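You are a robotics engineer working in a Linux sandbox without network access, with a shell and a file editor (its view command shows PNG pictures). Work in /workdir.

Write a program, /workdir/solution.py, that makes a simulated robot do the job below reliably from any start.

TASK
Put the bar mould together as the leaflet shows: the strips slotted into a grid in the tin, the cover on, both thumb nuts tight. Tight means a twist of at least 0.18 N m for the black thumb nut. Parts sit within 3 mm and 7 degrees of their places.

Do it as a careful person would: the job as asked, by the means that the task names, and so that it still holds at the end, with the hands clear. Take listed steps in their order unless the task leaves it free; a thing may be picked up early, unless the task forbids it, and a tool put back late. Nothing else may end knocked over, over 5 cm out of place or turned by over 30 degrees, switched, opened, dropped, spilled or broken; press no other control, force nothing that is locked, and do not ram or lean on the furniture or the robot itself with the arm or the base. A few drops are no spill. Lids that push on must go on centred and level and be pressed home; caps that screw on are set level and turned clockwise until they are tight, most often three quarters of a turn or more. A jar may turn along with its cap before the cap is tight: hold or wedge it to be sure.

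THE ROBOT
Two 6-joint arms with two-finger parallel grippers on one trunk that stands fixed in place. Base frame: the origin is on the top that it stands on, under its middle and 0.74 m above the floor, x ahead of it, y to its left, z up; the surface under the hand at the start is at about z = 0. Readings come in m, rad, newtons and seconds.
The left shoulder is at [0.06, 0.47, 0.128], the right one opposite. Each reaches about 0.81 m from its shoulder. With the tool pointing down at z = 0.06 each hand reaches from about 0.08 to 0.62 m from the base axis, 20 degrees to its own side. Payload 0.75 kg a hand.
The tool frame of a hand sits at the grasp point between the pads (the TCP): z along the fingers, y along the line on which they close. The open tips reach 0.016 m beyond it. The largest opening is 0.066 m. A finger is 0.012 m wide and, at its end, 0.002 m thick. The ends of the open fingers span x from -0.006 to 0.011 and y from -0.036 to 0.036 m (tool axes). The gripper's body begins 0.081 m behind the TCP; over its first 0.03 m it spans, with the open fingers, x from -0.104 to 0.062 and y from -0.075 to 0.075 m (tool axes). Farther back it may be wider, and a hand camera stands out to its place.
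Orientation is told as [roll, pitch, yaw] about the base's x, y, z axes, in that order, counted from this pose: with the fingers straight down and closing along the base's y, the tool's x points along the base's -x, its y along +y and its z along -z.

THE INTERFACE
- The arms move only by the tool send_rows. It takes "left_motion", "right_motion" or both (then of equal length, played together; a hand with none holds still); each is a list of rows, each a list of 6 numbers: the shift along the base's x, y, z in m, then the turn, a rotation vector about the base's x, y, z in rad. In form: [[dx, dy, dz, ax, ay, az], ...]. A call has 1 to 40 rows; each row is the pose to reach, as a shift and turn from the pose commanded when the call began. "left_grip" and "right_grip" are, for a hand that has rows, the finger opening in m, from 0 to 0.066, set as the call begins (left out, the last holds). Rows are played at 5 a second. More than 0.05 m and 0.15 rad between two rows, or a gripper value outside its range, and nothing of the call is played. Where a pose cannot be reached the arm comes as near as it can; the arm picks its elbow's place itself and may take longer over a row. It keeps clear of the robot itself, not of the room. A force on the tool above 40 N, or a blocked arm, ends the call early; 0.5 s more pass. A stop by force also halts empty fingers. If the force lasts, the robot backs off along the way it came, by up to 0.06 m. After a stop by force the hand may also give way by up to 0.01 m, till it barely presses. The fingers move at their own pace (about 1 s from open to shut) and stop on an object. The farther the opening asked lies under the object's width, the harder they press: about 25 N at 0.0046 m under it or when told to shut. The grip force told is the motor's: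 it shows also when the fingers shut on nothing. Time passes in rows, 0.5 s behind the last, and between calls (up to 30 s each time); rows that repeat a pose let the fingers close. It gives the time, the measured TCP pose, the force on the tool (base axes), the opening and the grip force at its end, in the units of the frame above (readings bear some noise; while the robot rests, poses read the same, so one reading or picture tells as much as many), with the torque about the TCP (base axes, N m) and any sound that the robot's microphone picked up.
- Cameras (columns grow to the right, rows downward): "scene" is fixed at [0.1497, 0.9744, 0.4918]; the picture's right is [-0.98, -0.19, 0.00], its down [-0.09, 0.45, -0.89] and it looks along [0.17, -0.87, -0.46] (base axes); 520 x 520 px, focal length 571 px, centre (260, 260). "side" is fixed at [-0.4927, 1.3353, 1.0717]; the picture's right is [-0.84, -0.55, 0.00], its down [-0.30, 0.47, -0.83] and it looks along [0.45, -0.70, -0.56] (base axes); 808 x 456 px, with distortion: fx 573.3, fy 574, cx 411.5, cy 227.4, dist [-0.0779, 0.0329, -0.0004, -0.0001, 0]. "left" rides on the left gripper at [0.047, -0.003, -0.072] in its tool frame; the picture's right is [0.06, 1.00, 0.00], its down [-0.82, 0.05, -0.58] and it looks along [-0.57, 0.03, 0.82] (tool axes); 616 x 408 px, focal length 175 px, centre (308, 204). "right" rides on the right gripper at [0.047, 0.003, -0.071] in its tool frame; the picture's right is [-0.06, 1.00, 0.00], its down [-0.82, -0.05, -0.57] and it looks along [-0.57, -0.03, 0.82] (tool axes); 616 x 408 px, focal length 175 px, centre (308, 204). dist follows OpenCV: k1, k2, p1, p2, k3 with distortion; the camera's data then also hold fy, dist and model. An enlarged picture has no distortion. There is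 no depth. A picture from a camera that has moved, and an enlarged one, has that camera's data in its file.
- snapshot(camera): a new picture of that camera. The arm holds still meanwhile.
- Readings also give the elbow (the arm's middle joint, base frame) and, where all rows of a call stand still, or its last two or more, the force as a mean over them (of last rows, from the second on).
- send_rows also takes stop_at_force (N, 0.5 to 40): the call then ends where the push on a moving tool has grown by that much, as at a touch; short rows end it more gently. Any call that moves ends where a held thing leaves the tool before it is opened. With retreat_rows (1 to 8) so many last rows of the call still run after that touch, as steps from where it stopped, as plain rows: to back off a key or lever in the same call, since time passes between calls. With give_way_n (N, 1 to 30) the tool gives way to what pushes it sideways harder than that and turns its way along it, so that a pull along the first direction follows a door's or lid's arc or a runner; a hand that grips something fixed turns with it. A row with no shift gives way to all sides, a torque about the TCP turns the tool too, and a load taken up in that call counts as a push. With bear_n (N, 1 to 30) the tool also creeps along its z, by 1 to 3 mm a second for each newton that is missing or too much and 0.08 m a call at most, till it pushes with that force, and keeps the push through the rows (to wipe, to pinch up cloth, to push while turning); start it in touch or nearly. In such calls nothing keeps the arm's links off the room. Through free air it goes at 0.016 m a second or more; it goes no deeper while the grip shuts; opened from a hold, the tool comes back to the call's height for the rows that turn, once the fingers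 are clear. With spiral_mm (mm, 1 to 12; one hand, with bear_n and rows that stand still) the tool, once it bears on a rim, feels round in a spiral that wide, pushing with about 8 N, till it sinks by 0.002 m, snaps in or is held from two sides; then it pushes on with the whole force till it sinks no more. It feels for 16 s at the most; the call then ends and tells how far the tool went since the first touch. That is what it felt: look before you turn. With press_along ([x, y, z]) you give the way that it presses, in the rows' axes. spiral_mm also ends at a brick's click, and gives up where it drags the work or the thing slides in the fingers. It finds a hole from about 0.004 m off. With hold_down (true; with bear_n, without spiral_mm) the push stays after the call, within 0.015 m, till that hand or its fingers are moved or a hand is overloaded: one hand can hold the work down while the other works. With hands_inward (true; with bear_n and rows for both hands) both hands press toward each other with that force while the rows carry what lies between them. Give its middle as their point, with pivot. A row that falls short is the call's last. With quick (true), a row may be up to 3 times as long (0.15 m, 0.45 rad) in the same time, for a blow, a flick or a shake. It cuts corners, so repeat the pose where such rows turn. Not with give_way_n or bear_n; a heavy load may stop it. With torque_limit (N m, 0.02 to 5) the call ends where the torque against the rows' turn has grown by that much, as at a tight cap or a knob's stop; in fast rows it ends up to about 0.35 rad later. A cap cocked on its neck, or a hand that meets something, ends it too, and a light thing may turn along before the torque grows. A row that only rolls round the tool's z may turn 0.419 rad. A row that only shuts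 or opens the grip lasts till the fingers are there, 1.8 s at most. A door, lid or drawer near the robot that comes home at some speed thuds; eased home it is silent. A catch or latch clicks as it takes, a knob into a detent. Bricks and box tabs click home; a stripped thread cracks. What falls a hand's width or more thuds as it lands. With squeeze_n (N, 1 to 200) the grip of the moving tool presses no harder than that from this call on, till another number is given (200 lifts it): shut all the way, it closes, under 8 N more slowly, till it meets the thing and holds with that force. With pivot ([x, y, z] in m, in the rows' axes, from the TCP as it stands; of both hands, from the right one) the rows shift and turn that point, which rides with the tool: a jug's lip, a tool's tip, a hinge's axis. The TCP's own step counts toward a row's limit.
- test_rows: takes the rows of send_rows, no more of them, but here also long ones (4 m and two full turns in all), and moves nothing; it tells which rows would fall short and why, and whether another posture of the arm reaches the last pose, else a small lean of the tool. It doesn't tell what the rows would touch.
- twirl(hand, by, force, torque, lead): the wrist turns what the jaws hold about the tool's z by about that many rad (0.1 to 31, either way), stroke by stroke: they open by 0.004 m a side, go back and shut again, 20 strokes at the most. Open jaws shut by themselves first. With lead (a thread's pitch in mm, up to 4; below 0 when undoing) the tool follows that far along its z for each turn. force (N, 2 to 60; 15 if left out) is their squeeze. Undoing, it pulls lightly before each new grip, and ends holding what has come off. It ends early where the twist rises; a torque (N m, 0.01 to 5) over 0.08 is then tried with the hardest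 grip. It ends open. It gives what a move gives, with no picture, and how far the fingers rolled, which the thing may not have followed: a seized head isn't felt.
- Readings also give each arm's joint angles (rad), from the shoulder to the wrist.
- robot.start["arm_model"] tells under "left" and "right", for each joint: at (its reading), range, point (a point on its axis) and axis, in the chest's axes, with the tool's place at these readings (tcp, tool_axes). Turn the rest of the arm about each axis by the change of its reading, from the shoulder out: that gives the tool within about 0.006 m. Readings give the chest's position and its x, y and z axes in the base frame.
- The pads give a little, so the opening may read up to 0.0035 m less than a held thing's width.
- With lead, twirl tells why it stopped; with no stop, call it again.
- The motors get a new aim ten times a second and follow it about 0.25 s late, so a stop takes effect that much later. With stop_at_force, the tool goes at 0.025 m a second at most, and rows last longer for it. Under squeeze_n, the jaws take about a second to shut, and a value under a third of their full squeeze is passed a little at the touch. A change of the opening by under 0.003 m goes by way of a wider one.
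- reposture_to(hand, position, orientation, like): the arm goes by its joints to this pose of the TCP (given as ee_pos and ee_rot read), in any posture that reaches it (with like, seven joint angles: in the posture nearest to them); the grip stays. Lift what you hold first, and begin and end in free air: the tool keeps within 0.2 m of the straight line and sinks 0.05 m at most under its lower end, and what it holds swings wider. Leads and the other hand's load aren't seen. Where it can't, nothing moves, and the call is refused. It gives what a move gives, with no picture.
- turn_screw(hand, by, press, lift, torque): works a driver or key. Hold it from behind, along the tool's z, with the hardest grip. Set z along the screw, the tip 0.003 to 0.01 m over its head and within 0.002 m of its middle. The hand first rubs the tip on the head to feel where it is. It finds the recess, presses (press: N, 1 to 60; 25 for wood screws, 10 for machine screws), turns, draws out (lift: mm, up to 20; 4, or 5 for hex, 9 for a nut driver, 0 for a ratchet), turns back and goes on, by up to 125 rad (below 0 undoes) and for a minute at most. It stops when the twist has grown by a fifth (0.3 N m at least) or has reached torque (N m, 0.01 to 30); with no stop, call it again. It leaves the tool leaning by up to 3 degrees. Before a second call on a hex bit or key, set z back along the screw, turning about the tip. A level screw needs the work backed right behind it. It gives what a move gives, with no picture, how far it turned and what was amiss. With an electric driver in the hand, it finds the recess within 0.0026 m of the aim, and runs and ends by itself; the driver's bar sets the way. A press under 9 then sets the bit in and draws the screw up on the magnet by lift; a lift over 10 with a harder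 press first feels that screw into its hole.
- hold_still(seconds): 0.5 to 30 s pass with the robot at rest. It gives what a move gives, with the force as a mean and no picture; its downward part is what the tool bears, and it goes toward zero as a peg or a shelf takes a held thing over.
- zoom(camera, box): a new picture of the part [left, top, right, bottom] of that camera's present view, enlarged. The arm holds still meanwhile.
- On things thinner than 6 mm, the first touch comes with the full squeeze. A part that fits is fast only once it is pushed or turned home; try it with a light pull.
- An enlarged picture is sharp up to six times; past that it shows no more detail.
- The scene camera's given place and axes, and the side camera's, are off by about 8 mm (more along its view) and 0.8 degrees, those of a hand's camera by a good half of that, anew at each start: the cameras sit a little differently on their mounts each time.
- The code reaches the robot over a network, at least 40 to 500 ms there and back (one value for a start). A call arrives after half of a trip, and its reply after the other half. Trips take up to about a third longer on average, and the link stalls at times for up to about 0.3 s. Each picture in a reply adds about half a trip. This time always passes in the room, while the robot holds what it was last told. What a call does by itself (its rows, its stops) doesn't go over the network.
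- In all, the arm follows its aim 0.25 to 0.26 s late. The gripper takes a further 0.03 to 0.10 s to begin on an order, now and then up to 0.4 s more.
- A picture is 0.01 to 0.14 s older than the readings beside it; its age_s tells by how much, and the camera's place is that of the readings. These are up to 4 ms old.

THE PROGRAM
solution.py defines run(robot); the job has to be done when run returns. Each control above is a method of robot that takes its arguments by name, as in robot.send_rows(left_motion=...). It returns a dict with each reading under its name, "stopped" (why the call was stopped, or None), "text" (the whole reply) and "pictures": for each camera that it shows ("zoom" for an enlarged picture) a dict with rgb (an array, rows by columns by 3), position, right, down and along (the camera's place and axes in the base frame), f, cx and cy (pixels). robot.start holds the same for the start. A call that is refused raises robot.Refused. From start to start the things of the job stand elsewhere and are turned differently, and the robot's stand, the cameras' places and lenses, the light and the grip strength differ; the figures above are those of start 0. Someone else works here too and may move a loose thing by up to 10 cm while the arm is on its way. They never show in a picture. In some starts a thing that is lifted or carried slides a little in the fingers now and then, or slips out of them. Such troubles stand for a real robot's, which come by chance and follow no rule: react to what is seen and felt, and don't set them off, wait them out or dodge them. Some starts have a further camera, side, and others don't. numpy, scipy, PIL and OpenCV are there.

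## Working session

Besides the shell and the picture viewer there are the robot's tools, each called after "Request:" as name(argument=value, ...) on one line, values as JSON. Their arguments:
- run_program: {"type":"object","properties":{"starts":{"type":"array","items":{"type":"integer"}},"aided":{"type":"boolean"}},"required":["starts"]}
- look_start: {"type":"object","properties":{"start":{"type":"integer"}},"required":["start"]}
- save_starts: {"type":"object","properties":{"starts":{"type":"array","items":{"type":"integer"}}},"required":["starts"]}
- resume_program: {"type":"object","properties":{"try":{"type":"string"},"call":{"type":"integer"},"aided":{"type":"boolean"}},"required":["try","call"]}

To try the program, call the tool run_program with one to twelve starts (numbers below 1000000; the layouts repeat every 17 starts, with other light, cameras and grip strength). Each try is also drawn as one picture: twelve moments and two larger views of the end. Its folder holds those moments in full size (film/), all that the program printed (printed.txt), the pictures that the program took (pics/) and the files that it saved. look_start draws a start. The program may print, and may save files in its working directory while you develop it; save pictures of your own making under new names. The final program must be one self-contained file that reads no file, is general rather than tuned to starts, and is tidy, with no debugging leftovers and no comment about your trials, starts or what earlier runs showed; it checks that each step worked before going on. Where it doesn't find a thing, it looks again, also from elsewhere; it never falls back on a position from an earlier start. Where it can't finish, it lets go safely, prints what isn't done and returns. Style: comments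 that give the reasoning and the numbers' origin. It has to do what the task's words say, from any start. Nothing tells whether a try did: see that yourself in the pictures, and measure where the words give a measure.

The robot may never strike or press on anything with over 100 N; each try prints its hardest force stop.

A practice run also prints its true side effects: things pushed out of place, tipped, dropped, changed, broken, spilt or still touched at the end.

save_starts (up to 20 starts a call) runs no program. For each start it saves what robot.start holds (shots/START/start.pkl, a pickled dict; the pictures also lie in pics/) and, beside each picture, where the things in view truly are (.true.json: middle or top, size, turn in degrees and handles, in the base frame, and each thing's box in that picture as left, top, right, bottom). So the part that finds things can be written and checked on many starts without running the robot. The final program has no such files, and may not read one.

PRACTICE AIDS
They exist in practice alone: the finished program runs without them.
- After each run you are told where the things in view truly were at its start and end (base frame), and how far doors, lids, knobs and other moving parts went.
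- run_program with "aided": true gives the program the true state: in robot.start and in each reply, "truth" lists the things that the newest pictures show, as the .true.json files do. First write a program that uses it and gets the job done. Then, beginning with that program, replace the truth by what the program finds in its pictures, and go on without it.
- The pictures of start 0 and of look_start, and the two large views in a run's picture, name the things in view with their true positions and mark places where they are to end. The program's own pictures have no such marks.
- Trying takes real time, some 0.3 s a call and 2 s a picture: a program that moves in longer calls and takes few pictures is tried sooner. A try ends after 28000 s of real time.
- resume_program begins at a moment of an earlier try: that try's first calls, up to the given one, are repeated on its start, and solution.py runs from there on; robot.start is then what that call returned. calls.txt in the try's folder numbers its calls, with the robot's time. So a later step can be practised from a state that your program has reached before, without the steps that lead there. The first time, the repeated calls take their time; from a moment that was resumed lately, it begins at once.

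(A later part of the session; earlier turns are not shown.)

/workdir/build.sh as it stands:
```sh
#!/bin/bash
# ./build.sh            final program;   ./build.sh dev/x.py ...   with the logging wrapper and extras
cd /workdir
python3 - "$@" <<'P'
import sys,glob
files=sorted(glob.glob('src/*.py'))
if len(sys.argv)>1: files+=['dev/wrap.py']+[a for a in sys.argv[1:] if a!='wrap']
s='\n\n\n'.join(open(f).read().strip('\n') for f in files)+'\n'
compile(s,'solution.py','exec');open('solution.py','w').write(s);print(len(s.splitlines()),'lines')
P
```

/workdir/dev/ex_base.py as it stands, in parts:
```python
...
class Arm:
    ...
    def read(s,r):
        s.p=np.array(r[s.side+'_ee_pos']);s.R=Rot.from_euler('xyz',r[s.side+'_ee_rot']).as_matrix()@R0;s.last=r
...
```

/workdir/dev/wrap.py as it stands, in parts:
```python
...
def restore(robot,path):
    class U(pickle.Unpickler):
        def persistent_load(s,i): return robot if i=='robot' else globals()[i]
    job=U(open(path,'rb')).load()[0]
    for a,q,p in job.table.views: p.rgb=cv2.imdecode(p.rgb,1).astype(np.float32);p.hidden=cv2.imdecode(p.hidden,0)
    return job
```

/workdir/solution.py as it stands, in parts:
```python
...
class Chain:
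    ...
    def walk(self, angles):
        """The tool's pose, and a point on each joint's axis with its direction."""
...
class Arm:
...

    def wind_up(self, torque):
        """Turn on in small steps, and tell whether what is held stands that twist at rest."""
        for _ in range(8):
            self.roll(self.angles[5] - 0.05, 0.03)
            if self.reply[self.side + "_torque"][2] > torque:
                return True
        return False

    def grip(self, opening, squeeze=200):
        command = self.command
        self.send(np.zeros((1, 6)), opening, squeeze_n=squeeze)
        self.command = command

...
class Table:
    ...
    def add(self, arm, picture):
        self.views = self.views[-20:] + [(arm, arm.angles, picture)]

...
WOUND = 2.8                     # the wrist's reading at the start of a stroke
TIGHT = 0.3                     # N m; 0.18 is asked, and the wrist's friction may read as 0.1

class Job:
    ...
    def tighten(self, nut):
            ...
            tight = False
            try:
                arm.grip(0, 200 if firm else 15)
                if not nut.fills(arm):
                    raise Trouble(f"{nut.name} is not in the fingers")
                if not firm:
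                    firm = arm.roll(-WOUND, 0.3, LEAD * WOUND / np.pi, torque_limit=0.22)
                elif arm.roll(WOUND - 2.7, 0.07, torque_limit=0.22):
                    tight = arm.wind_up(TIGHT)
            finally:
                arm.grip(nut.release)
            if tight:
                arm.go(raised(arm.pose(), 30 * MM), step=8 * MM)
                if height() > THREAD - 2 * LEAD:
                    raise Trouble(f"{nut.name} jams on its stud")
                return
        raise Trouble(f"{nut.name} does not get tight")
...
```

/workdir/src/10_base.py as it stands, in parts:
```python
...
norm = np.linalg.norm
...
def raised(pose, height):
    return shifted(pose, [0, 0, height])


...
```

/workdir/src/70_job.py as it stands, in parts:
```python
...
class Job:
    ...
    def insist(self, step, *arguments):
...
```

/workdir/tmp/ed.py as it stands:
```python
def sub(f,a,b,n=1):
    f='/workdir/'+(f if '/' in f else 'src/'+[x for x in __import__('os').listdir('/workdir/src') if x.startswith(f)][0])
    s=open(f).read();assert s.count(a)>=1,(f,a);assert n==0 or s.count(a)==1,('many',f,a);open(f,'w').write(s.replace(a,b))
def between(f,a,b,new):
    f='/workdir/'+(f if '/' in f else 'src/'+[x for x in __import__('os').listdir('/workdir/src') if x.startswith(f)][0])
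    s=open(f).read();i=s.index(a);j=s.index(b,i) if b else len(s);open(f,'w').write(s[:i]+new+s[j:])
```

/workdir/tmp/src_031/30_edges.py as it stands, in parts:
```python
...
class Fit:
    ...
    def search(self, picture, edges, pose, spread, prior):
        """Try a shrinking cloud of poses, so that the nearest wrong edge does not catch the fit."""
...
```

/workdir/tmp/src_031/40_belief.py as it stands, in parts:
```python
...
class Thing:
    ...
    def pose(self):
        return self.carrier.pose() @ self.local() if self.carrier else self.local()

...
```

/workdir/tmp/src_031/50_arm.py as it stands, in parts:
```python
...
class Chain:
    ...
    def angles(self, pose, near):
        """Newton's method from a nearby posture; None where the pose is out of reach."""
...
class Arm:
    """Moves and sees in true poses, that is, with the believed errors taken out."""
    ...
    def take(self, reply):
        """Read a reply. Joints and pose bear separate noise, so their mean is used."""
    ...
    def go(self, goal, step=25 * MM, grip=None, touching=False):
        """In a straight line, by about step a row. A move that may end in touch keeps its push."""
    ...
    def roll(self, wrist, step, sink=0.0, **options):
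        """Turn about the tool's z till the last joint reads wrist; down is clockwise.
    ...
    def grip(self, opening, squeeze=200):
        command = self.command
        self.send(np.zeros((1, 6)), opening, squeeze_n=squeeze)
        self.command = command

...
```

```bash
cd /workdir; cp -r src tmp/src_033; cat > tmp/tq.py <<'E'
import sys,glob,re,numpy as np
for d in sorted(glob.glob('runs/%s_start*'%sys.argv[1])):
    out=[];T=open(d+'/trace.txt').read()
    for seg in T.split('>>> tighten')[1:]:
        R=[l for l in seg.split('\n') if ' roll ' in l]
        tz=[float(re.search(r'T \[([^\]]*)\]',l).group(1).replace(',',' ').split()[2]) for l in R]
        free=[t for l,t in zip(R,tz) if 'torque_limit' in l and ' False ' in l]
        out.append('free %s last %s'%(np.round([min(free),max(free)],2) if free else None,tz[-3:]))
    print(d[-3:],' | '.join(out),set(re.findall(r'crack|thud|click',T)),'NO:',len(re.findall(r'see . strip \d NO',T)),len(re.findall(r'see . thumb nut \d NO',T)))
E
python3 tmp/tq.py 033
```

```text
501 free [-0.02  0.1 ] last [0.28, 0.28, 0.31] | free [0.   0.06] last [-0.13, 0.3, 0.38] set() NO: 0 0
502 free [0.02 0.11] last [-0.12, 0.23, 0.31] | free [0.03 0.08] last [0.25, 0.3, 0.34] set() NO: 0 0
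503 free [0.02 0.11] last [-0.17, 0.23, 0.35] | free [-0.01  0.12] last [0.25, 0.27, 0.31] set() NO: 0 0
504 free [-0.03  0.1 ] last [0.22, 0.27, 0.31] | free [-0.02  0.07] last [0.01, -0.11, 0.31] set() NO: 0 0
505 free [-0.02  0.11] last [-0.13, 0.2, 0.41] | free [0.02 0.17] last [-0.05, 0.3, 0.31] set() NO: 0 0
506 free [-0.02  0.11] last [0.27, 0.29, 0.32] | free [0.02 0.05] last [-0.17, 0.27, 0.33] set() NO: 0 0
507 free [-0.03  0.08] last [0.0, 0.28, 0.36] | free [0.01 0.11] last [0.28, 0.27, 0.34] set() NO: 0 1
508 free [0.   0.07] last [0.22, 0.25, 0.36] | free [0.01 0.07] last [-0.15, 0.29, 0.36] set() NO: 0 0
509 free [-0.04  0.11] last [0.21, 0.24, 0.32] | free [0.01 0.09] last [0.16, 0.13, 0.33] set() NO: 0 0
510 free [0.02 0.09] last [0.28, 0.29, 0.32] | free [0.   0.12] last [-0.08, 0.28, 0.36] set() NO: 0 0
511 free [0.01 0.11] last [0.24, 0.29, 0.32] | free [-0.02  0.05] last [-0.04, -0.06, 0.32] set() NO: 0 0
512 free [-0.02  0.08] last [0.26, 0.25, 0.39] | free [-0.01  0.06] last [-0.13, 0.29, 0.33] set() NO: 0 0
```

View /workdir/runs/033_start507/film.png

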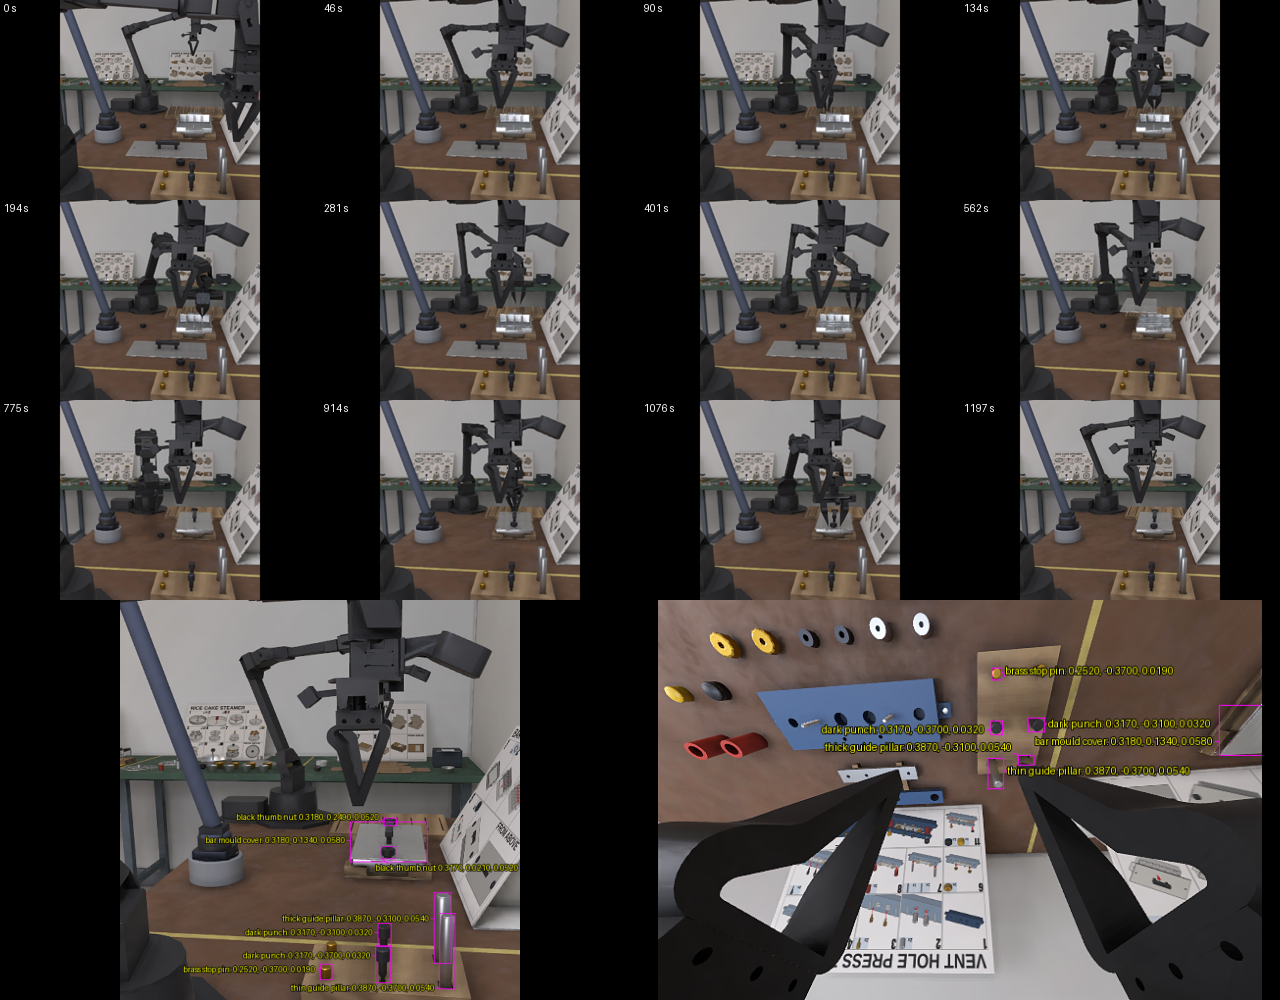

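```bash
cd /workdir; for s in 308 310 312 314; do echo == $s; grep -E " roll |>>> tighten" runs/028_start$s/trace.txt | grep -E -B1 "0\.03\)|0\.07\)|>>>" | grep -v "^--" | sed -E 's/np.float64//g; s/ +/ /g; s/\{.torque_limit.: /L/; s/moved \[[^]]*\]//; s/([0-9]\.[0-9]{2})[0-9]+/\1/g; s/ w [0-9.]+//' | cut -c1-110 | tail -9; done
```

```text
== 308
#528 roll (0.09, 0.07) L0.22} False q6 0.10 T [0.26, -0.16, 0.03]  [-12.0, 76.0]
#530 roll (2.8, 0.3) {} False q6 2.79 T [-0.2, -0.14, 0.01]  [-12.0, 76.0]
#534 roll (0.09, 0.07) L0.22} False q6 0.11 T [0.06, 0.24, 0.05]  [-164.0, 76.0]
#536 roll (2.8, 0.3) {} False q6 2.78 T [0.21, 0.08, -0.05]  [-164.0, 76.0]
#540 roll (0.09, 0.07) L0.22} False q6 0.11 T [0.41, -0.04, 0.04]  [42.0, 76.0]
#542 roll (2.8, 0.3) {} False q6 2.79 T [-0.02, -0.06, -0.01]  [42.0, 76.0]
#547 roll (0.09, 0.07) L0.22} True q6 0.77 T [-0.23, 0.12, -0.05]  [-75.0, 76.0]
#548 roll ((0.71), 0.03) {} False q6 0.76 T [-0.18, -0.08, 0.3]  [-75.0, 76.0]
#549 roll ((0.70), 0.03) {} False q6 0.71 T [-0.32, -0.14, 0.34]  [-78.0, 76.0]
== 310
#573 roll (2.8, 0.3) {} False q6 2.79 T [0.23, 0.07, -0.01]  [-81.0, 170.0]
#577 roll (0.09, 0.07) L0.22} False q6 0.11 T [-0.35, -0.09, 0.1]  [-80.0, 18.0]
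#579 roll (2.8, 0.3) {} False q6 2.79 T [-0.14, -0.03, 0.02]  [-80.0, 17.0]
#583 roll (0.09, 0.07) L0.22} False q6 0.12 T [-0.14, 0.04, 0.13]  [-80.0, -136.0]
#585 roll (2.8, 0.3) {} False q6 2.79 T [0.17, 0.02, -0.01]  [-80.0, -136.0]
#590 roll (0.09, 0.07) L0.22} True q6 2.51 T [-0.36, -0.11, -0.08]  [-80.0, -152.0]
#591 roll ((2.45), 0.03) {} False q6 2.50 T [-0.32, -0.33, 0.28]  [-80.0, -153.0]
#592 roll ((2.45), 0.03) {} False q6 2.45 T [-0.33, -0.31, 0.29]  [-80.0, -155.0]
#593 roll ((2.40), 0.03) {} False q6 2.40 T [-0.28, -0.26, 0.34]  [-80.0, -158.0]
== 312
#572 roll (0.09, 0.07) L0.22} False q6 0.11 T [0.02, 0.23, 0.04]  [6.0, -46.0]
#574 roll (2.8, 0.3) {} False q6 2.79 T [-0.07, -0.03, -0.01]  [6.0, -46.0]
#578 roll (0.09, 0.07) L0.22} False q6 0.11 T [-0.34, -0.05, 0.07]  [6.0, 163.0]
#580 roll (2.8, 0.3) {} False q6 2.79 T [0.19, 0.14, 0.01]  [6.0, 163.0]
#584 roll (0.09, 0.07) L0.22} False q6 0.11 T [0.43, 0.15, 0.07]  [6.0, 10.0]
#586 roll (2.8, 0.3) {} False q6 2.79 T [0.26, 0.12, 0.0]  [6.0, 10.0]
#591 roll (0.09, 0.07) L0.22} True q6 0.65 T [-0.16, 0.02, -0.13]  [7.0, -113.0]
#592 roll ((0.59), 0.03) {} False q6 0.64 T [-0.38, -0.02, 0.24]  [7.0, -114.0]
#593 roll ((0.59), 0.03) {} False q6 0.60 T [-0.07, -0.11, 0.36]  [7.0, -116.0]
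== 314
#534 roll (2.8, 0.3) {} False q6 2.79 T [0.17, 0.21, 0.01]  [-32.0, 27.0]
#538 roll (0.09, 0.07) L0.22} False q6 0.10 T [-0.23, -0.47, 0.01]  [174.0, 27.0]
#540 roll (2.8, 0.3) {} False q6 2.79 T [-0.11, -0.01, 0.02]  [174.0, 27.0]
#544 roll (0.09, 0.07) L0.22} False q6 0.11 T [-0.33, -0.15, 0.08]  [20.0, 26.0]
#546 roll (2.8, 0.3) {} False q6 2.79 T [-0.22, -0.1, -0.01]  [20.0, 26.0]
#550 roll (0.09, 0.07) L0.22} False q6 0.12 T [-0.4, -0.19, 0.1]  [-133.0, 26.0]
#552 roll (2.8, 0.3) {} False q6 2.79 T [0.1, 0.11, -0.02]  [-133.0, 26.0]
#558 roll (0.09, 0.07) L0.22} True q6 0.68 T [-0.32, -0.19, -0.1]  [105.0, 27.0]
#559 roll ((0.63), 0.03) {} False q6 0.68 T [-0.39, 0.06, 0.33]  [105.0, 27.0]
```

```bash
cd /workdir; grep -E " roll |grip|CHECKPOINT tighten" runs/033_start503/trace.txt | tail -9 | cut -c1-110; grep -n "" runs/033_start503/calls.txt | tail -14 | cut -c1-120; cat > dev/tq.py <<'E'
def experiment(robot):
    job=restore(robot,'/workdir/runs/033_start503/ck_tighten_thumb_nut_2.pkl')
    for a in job.arms: a.take(robot.start)
    arm=job.near;arm.axis=arm.command[:3,2]
    def show(tag):
        T=[robot.hold_still(seconds=1.0)['left_torque'][2] for _ in range(2)]
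        print(tag,'q6 %.2f'%arm.angles[5],'T',arm.reply['left_torque'][2],T,[t['yaw'] for t in robot.truth if 'thumb' in t['name']],arm.opening)
    show('start')
    for k in range(14):
        arm.roll(arm.angles[5]-0.07,0.03);show('on')
        if arm.reply['left_torque'][2]>.9: break
    arm.grip(0.042);show('open')
    for k in range(2): arm.roll(arm.angles[5]-0.07,0.03);show('free')
    arm.go(raised(arm.pose(),.06))
E
./build.sh wrap dev/tq.py
```

```text
#553 roll (0.09999999999999964, 0.07) {'torque_limit': 0.22} False q6 0.11 w 0.0244 T [0.49, -0.06, 0.06] move
#554 grip l 0.042 w 0.0419 0.1
#555 roll (2.8, 0.3) {} False q6 2.79 w 0.0419 T [0.11, 0.15, -0.01] moved [0.08 0.06 0.09] []
#558 grip l 0 w 0.0256 27.8
#560 roll (0.09999999999999964, 0.07) {'torque_limit': 0.22} True q6 2.26 w 0.025 T [0.08, 0.32, -0.11] moved 
#561 roll (np.float64(2.210035314106154), 0.03) {} False q6 2.26 w 0.025 T [0.04, -0.07, 0.25] moved [ 0.15 -0
#562 roll (np.float64(2.2069699765178843), 0.03) {} False q6 2.20 w 0.025 T [0.31, 0.01, 0.27] moved [-0.25 -0
#563 roll (np.float64(2.154346725171643), 0.03) {} False q6 2.16 w 0.025 T [-0.23, -0.27, 0.31] moved [ 0.16 -
#564 grip l 0.042 w 0.0417 0.0
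555:555 944.1 s send_rows
556:556 944.3 s zoom
557:557 945.7 s send_rows
558:558 946.9 s send_rows
559:559 951.1 s send_rows
560:560 952.0 s send_rows
561:561 953.2 s send_rows
562:562 954.2 s send_rows
563:563 955.3 s send_rows
564:564 956.3 s send_rows
565:565 958.0 s send_rows
566:566 958.1 s zoom
567:567 960.2 s send_rows
568:568 965.4 s send_rows
1647 lines
```

Request:
resume_program(try="033_start503", call=563, aided=true)

```text
start 503: the program ran to its end; ended at 1027 s after 54 calls; force stops 0; side effects: none; picture: runs/034_start503/film.png
truly, at the start (base frame, m): long slotted strip middle [0.191, 0.5, 0.019], turned -90.0 degrees; long slotted strip middle [0.227, 0.5, 0.019], turned -90.0 degrees; long slotted strip middle [0.263, 0.5, 0.019], turned -90.0 degrees; short slotted strip middle [0.299, 0.5, 0.019], turned -90.0 degrees; short slotted strip middle [0.335, 0.5, 0.019], turned -90.0 degrees; short slotted strip middle [0.371, 0.5, 0.019], turned -90.0 degrees; short slotted strip middle [0.407, 0.5, 0.019], turned -90.0 degrees; short slotted strip middle [0.443, 0.5, 0.019], turned -90.0 degrees; bar mould cover middle [0.279, -0.049, 0.016], turned -164.0 degrees; black thumb nut middle [0.191, 0.214, 0.008], turned -52.0 degrees; black thumb nut middle [0.435, 0.169, 0.008], turned -164.0 degrees; silver stripper bar middle [0.402, -0.495, 0.016], turned -90.0 degrees; blue punch plate middle [0.462, -0.495, 0.017], turned -90.0 degrees; leaflet middle [0.596, -0.495, 0.133], turned -90.0 degrees; thin guide pillar middle [0.387, -0.27, 0.054], turned -90.0 degrees; dark punch middle [0.317, -0.27, 0.032], turned -90.0 degrees
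truly, at the end (base frame, m): long slotted strip middle [0.284, 0.234, 0.025], turned -90.0 degrees; long slotted strip middle [0.316, 0.234, 0.025], turned 90.0 degrees; long slotted strip middle [0.348, 0.234, 0.025], turned 90.0 degrees; short slotted strip middle [0.316, 0.162, 0.04], turned 179.0 degrees; short slotted strip middle [0.316, 0.201, 0.025], turned -180.0 degrees; short slotted strip middle [0.316, 0.233, 0.025], turned -180.0 degrees; short slotted strip middle [0.316, 0.265, 0.025], turned -180.0 degrees; short slotted strip middle [0.316, 0.298, 0.025], turned -180.0 degrees; bar mould cover middle [0.315, 0.235, 0.066], turned 90.0 degrees; black thumb nut middle [0.341, 0.055, 0.008], turned 39.0 degrees; black thumb nut middle [0.316, 0.348, 0.054], turned 56.0 degrees; bar mould tin middle [0.316, 0.234, 0.032], turned -90.0 degrees; dark punch middle [0.317, -0.27, 0.032], turned -90.0 degrees; round die middle [0.197, -0.42, 0.014], turned -90.0 degrees; thin guide pillar middle [0.387, -0.27, 0.054], turned -90.0 degrees; silver stripper bar middle [0.402, -0.495, 0.016], turned -90.0 degrees
start q6 -0.04 T 0.02 [0.03, 0.02] [39.0, 56.0] 0.0
on q6 -0.11 T 0.01 [-0.02, -0.01] [39.0, 56.0] 0.0
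on q6 -0.18 T 0.0 [0.04, -0.01] [39.0, 56.0] 0.0
on q6 -0.25 T 0.05 [0.05, 0.05] [39.0, 56.0] 0.0
on q6 -0.33 T 0.02 [0.02, 0.02] [39.0, 56.0] 0.0
on q6 -0.39 T 0.04 [-0.03, 0.03] [39.0, 56.0] 0.0
on q6 -0.46 T 0.06 [0.05, 0.08] [39.0, 56.0] 0.0
on q6 -0.53 T 0.01 [0.04, 0.01] [39.0, 56.0] 0.0
on q6 -0.60 T 0.05 [0.02, -0.01] [39.0, 56.0] 0.0
on q6 -0.67 T 0.06 [0.05, 0.02] [39.0, 56.0] 0.0
on q6 -0.74 T 0.03 [0.05, 0.04] [39.0, 56.0] 0.0
on q6 -0.82 T 0.01 [0.03, 0.05] [39.0, 56.0] 0.0
on q6 -0.88 T 0.01 [0.01, -0.01] [39.0, 56.0] 0.0
on q6 -0.95 T 0.02 [0.03, 0.02] [39.0, 56.0] 0.0
on q6 -1.01 T 0.02 [0.03, 0.0] [39.0, 56.0] 0.0
open q6 -1.02 T 0.04 [0.07, 0.01] [39.0, 56.0] 0.0416
free q6 -1.09 T 0.03 [0.05, 0.0] [39.0, 56.0] 0.0416
free q6 -1.15 T 0.03 [0.03, 0.0] [39.0, 56.0] 0.0416
calls 55 real 37
```

```bash
cd /workdir; cat > dev/tq.py <<'E'
def experiment(robot):
    job=Job(robot);job.insist(job.set_up);job.insist(job.seat,job.cover)
    wu=Arm.wind_up
    def wind(arm,torque):
        r=wu(arm,torque)
        if not r: return r
        out=[]
        def show():
            T=[robot.hold_still(seconds=0.5)['left_torque'][2] for _ in range(4)]
            out.append('%.2f:%.2f@%d'%(arm.angles[5],np.mean(T),min([t for t in robot.truth if 'thumb' in t['name']],key=lambda t:norm(t['centre']-job.nuts[0].pose()[:3,3]))['yaw']))
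            return np.mean(T)
        out.append('stop %.2f'%arm.reply['left_torque'][2]);show()
        for k in range(14):
            arm.roll(arm.angles[5]-0.08,0.03)
            if show()>.9: break
        arm.grip(0.042);out.append('open')
        for k in range(2): arm.roll(arm.angles[5]-0.07,0.03);show()
        print(' '.join(out));return r
    Arm.wind_up=wind
    job.insist(job.tighten,job.nuts[0])
E
./build.sh wrap dev/tq.py
```

```text
1653 lines
```

Request:
run_program(starts=[520,537,521], aided=true)

```text
start 520: the program ran to its end; ended at 495 s after 276 calls; force stops 0; side effects: none; picture: runs/035_start520/film.png
truly, at the start (base frame, m): long slotted strip middle [0.191, 0.5, 0.019], turned -90.0 degrees; long slotted strip middle [0.227, 0.5, 0.019], turned -90.0 degrees; long slotted strip middle [0.263, 0.5, 0.019], turned -90.0 degrees; short slotted strip middle [0.299, 0.5, 0.019], turned -90.0 degrees; short slotted strip middle [0.335, 0.5, 0.019], turned -90.0 degrees; short slotted strip middle [0.371, 0.5, 0.019], turned -90.0 degrees; short slotted strip middle [0.407, 0.5, 0.019], turned -90.0 degrees; short slotted strip middle [0.443, 0.5, 0.019], turned -90.0 degrees; bar mould cover middle [0.279, -0.049, 0.016], turned -164.0 degrees; black thumb nut middle [0.191, 0.214, 0.008], turned -52.0 degrees; black thumb nut middle [0.435, 0.169, 0.008], turned -164.0 degrees; silver stripper bar middle [0.402, -0.495, 0.016], turned -90.0 degrees; blue punch plate middle [0.462, -0.495, 0.017], turned -90.0 degrees; leaflet middle [0.596, -0.495, 0.133], turned -90.0 degrees; thin guide pillar middle [0.387, -0.27, 0.054], turned -90.0 degrees; dark punch middle [0.317, -0.27, 0.032], turned -90.0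 degrees
truly, at the end (base frame, m): long slotted strip middle [0.191, 0.5, 0.019], turned -90.0 degrees; long slotted strip middle [0.227, 0.5, 0.019], turned -90.0 degrees; long slotted strip middle [0.263, 0.5, 0.019], turned -90.0 degrees; short slotted strip middle [0.299, 0.5, 0.019], turned -90.0 degrees; short slotted strip middle [0.335, 0.5, 0.019], turned -90.0 degrees; short slotted strip middle [0.371, 0.5, 0.019], turned -90.0 degrees; short slotted strip middle [0.407, 0.5, 0.019], turned -90.0 degrees; short slotted strip middle [0.443, 0.5, 0.019], turned -90.0 degrees; bar mould cover middle [0.317, 0.234, 0.058], turned 90.0 degrees; black thumb nut middle [0.191, 0.214, 0.008], turned -52.0 degrees; black thumb nut middle [0.318, 0.349, 0.052], turned -45.0 degrees; bar mould tin middle [0.317, 0.235, 0.032], turned -90.0 degrees; leaflet middle [0.57, 0.255, 0.133], turned -91.0 degrees; dark punch middle [0.317, -0.27, 0.032], turned -90.0 degrees; round die middle [0.197, -0.42, 0.014], turned -90.0 degrees; thin guide pillar middle [0.387, -0.27, 0.054], turned -90.0 degrees
stop 0.32 2.46:0.22@-29 2.38:0.21@-33 2.31:0.25@-36 2.22:0.26@-38 2.14:0.34@-39 2.06:0.33@-40 1.97:0.04@-40 1.90:0.29@-41 1.80:0.14@-41 1.71:0.21@-42 1.63:0.22@-43 1.57:0.25@-44 1.52:0.55@-46 1.37:0.02@-46 1.30:0.14@-46 open 1.22:-0.04@-45 1.16:0.07@-45
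calls 277 real 373

start 537: the program ran to its end; ended at 417 s after 252 calls; force stops 0; side effects: none; picture: runs/035_start537/film.png
truly, at the start (base frame, m): long slotted strip middle [0.191, 0.5, 0.019], turned -90.0 degrees; long slotted strip middle [0.227, 0.5, 0.019], turned -90.0 degrees; long slotted strip middle [0.263, 0.5, 0.019], turned -90.0 degrees; short slotted strip middle [0.299, 0.5, 0.019], turned -90.0 degrees; short slotted strip middle [0.335, 0.5, 0.019], turned -90.0 degrees; short slotted strip middle [0.371, 0.5, 0.019], turned -90.0 degrees; short slotted strip middle [0.407, 0.5, 0.019], turned -90.0 degrees; short slotted strip middle [0.443, 0.5, 0.019], turned -90.0 degrees; bar mould cover middle [0.279, -0.049, 0.016], turned -164.0 degrees; black thumb nut middle [0.191, 0.214, 0.008], turned -52.0 degrees; black thumb nut middle [0.435, 0.169, 0.008], turned -164.0 degrees; silver stripper bar middle [0.402, -0.495, 0.016], turned -90.0 degrees; blue punch plate middle [0.462, -0.495, 0.017], turned -90.0 degrees; leaflet middle [0.596, -0.495, 0.133], turned -90.0 degrees; thin guide pillar middle [0.387, -0.27, 0.054], turned -90.0 degrees; dark punch middle [0.317, -0.27, 0.032], turned -90.0 degrees
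truly, at the end (base frame, m): long slotted strip middle [0.191, 0.5, 0.019], turned -90.0 degrees; long slotted strip middle [0.227, 0.5, 0.019], turned -90.0 degrees; long slotted strip middle [0.263, 0.5, 0.019], turned -90.0 degrees; short slotted strip middle [0.299, 0.5, 0.019], turned -90.0 degrees; short slotted strip middle [0.335, 0.5, 0.019], turned -90.0 degrees; short slotted strip middle [0.371, 0.5, 0.019], turned -90.0 degrees; short slotted strip middle [0.407, 0.5, 0.019], turned -90.0 degrees; short slotted strip middle [0.443, 0.5, 0.019], turned -90.0 degrees; bar mould cover middle [0.317, 0.234, 0.058], turned 89.0 degrees; black thumb nut middle [0.191, 0.214, 0.008], turned -52.0 degrees; black thumb nut middle [0.318, 0.349, 0.052], turned -52.0 degrees; bar mould tin middle [0.317, 0.235, 0.032], turned -90.0 degrees; dark punch middle [0.317, -0.27, 0.032], turned -90.0 degrees; round die middle [0.197, -0.42, 0.014], turned -90.0 degrees; leaflet middle [0.57, 0.255, 0.133], turned -91.0 degrees; round die middle [0.197, -0.365, 0.014], turned -90.0 degrees
stop 0.40 2.30:0.28@-37 2.22:0.36@-40 2.15:0.37@-43 2.05:0.33@-44 1.97:0.29@-46 1.88:0.32@-47 1.78:0.21@-46 1.70:0.15@-47 1.63:0.29@-47 1.55:0.28@-48 1.48:0.26@-48 1.42:0.41@-50 1.30:0.24@-51 1.25:0.37@-52 1.15:0.30@-53 open 1.04:-0.03@-52 0.98:-0.04@-52
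calls 253 real 325

start 521: the program ran to its end; ended at 508 s after 273 calls; force stops 0; side effects: none; picture: runs/035_start521/film.png
truly, at the start (base frame, m): long slotted strip middle [0.241, 0.5, 0.019], turned -90.0 degrees; long slotted strip middle [0.277, 0.5, 0.019], turned -90.0 degrees; long slotted strip middle [0.313, 0.5, 0.019], turned -90.0 degrees; short slotted strip middle [0.349, 0.5, 0.019], turned -90.0 degrees; short slotted strip middle [0.385, 0.5, 0.019], turned -90.0 degrees; short slotted strip middle [0.421, 0.5, 0.019], turned -90.0 degrees; short slotted strip middle [0.457, 0.5, 0.019], turned -90.0 degrees; short slotted strip middle [0.493, 0.5, 0.019], turned -90.0 degrees; bar mould cover middle [0.363, -0.041, 0.016], turned 16.0 degrees; black thumb nut middle [0.204, 0.416, 0.008], turned 160.0 degrees; black thumb nut middle [0.168, 0.329, 0.008], turned -59.0 degrees; silver stripper bar middle [0.452, -0.495, 0.016], turned -90.0 degrees; blue punch plate middle [0.512, -0.495, 0.017], turned -90.0 degrees; round die middle [0.247, -0.42, 0.014], turned -90.0 degrees; thin guide pillar middle [0.437, -0.27, 0.054], turned -90.0 degrees; dark punch middle [0.367, -0.27, 0.032], turned -90.0 degrees
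truly, at the end (base frame, m): long slotted strip middle [0.241, 0.5, 0.019], turned -90.0 degrees; long slotted strip middle [0.277, 0.5, 0.019], turned -90.0 degrees; long slotted strip middle [0.313, 0.5, 0.019], turned -90.0 degrees; short slotted strip middle [0.349, 0.5, 0.019], turned -90.0 degrees; short slotted strip middle [0.385, 0.5, 0.019], turned -90.0 degrees; short slotted strip middle [0.421, 0.5, 0.019], turned -90.0 degrees; short slotted strip middle [0.457, 0.5, 0.019], turned -90.0 degrees; short slotted strip middle [0.493, 0.5, 0.019], turned -90.0 degrees; bar mould cover middle [0.367, 0.236, 0.058], turned -91.0 degrees; black thumb nut middle [0.204, 0.416, 0.008], turned 160.0 degrees; black thumb nut middle [0.368, 0.349, 0.052], turned -94.0 degrees; bar mould tin middle [0.367, 0.235, 0.032], turned -91.0 degrees; round die middle [0.247, -0.42, 0.014], turned -90.0 degrees; round die middle [0.247, -0.365, 0.014], turned -90.0 degrees; leaflet middle [0.628, 0.254, 0.133], turned -90.0 degrees; dark punch middle [0.367, -0.27, 0.032], turned -90.0 degrees
stop 0.34 0.39:0.23@-68 0.32:0.25@-73 0.24:0.22@-77 0.16:0.29@-81 0.08:0.32@-83 -0.01:0.24@-84 -0.09:0.22@-86 -0.18:0.27@-86 -0.28:0.14@-87 -0.36:0.13@-87 -0.43:0.20@-87 -0.49:0.27@-89 -0.56:0.38@-91 -0.63:0.40@-93 -0.72:0.40@-94 open -0.85:-0.01@-94 -0.91:-0.02@-94
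calls 274 real 372
```

```bash
cd /workdir; cat > tmp/e.py <<'E'
exec(open('/workdir/tmp/ed.py').read())
between('50','    def wind_up(','    def grip(','''    def wind_up(self):
        """Turn on by 32 degrees, of which a seated nut follows about half before the pads slip.

        Gives the twist that it stood at rest on the way: a median, as each reading has 0.03 N m
        of noise and dips when a lobe passes. The nut only gets tighter from step to step."""
        twists = []
        for _ in range(8):
            self.roll(self.angles[5] - 0.07, 0.03)
            twists.append(self.reply[self.side + "_torque"][2])
        return np.median(twists)

''')
sub('70','tight = arm.wind_up(TIGHT)','tight = arm.wind_up() > TIGHT')
sub('70',"TIGHT = 0.3                     # N m; 0.18 is asked, and the wrist's friction may read as 0.1","TIGHT = 0.28                    # N m; 0.18 is asked, and the wrist's friction reads as up to 0.1")
E
python3 tmp/e.py; ./build.sh; awk 'length>100' solution.py | wc -l; awk 'length>100{print FILENAME":"FNR": "length}' src/*.py | tr '\n' ' '; python3 - <<'E'
import ast,re,collections
s=open('/workdir/solution.py').read();t=ast.parse(s)
names=collections.Counter(re.findall(r'[A-Za-z_]\w*',re.sub(r'#.*','',s)))
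d=set()
for n in ast.walk(t):
    if isinstance(n,(ast.FunctionDef,ast.ClassDef)): d.add(n.name)
    if isinstance(n,ast.Name) and isinstance(n.ctx,ast.Store): d.add(n.id)
    if isinstance(n,ast.Attribute) and isinstance(n.ctx,ast.Store): d.add(n.attr)
    if isinstance(n,ast.arg): d.add(n.arg)
print('\nonce:',[x for x in d if names[x]<2])
for f in ast.walk(t):
    if isinstance(f,ast.FunctionDef):
        st={n.id for n in ast.walk(f) if isinstance(n,ast.Name) and isinstance(n.ctx,ast.Store)}|{a.arg for a in f.args.args}
        ld={n.id for n in ast.walk(f) if isinstance(n,ast.Name) and isinstance(n.ctx,ast.Load)}
        if st-ld-{'_','self'}: print(f.name,st-ld-{'_','self'})
E
```

```text
1518 lines
19
src/30_edges.py:44: 101 src/30_edges.py:113: 101 src/30_edges.py:153: 103 src/35_shapes.py:29: 101 src/60_table.py:15: 104 src/60_table.py:40: 101 src/60_table.py:119: 106 src/60_table.py:141: 101 src/60_table.py:147: 101 src/65_loose.py:72: 102 src/65_loose.py:104: 105 src/70_job.py:59: 101 src/70_job.py:86: 102 src/70_job.py:99: 103 src/70_job.py:114: 111 src/70_job.py:136: 113 src/70_job.py:142: 103 src/70_job.py:165: 103 src/70_job.py:206: 101 
once: ['__getitem__', 'HOLE']
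```

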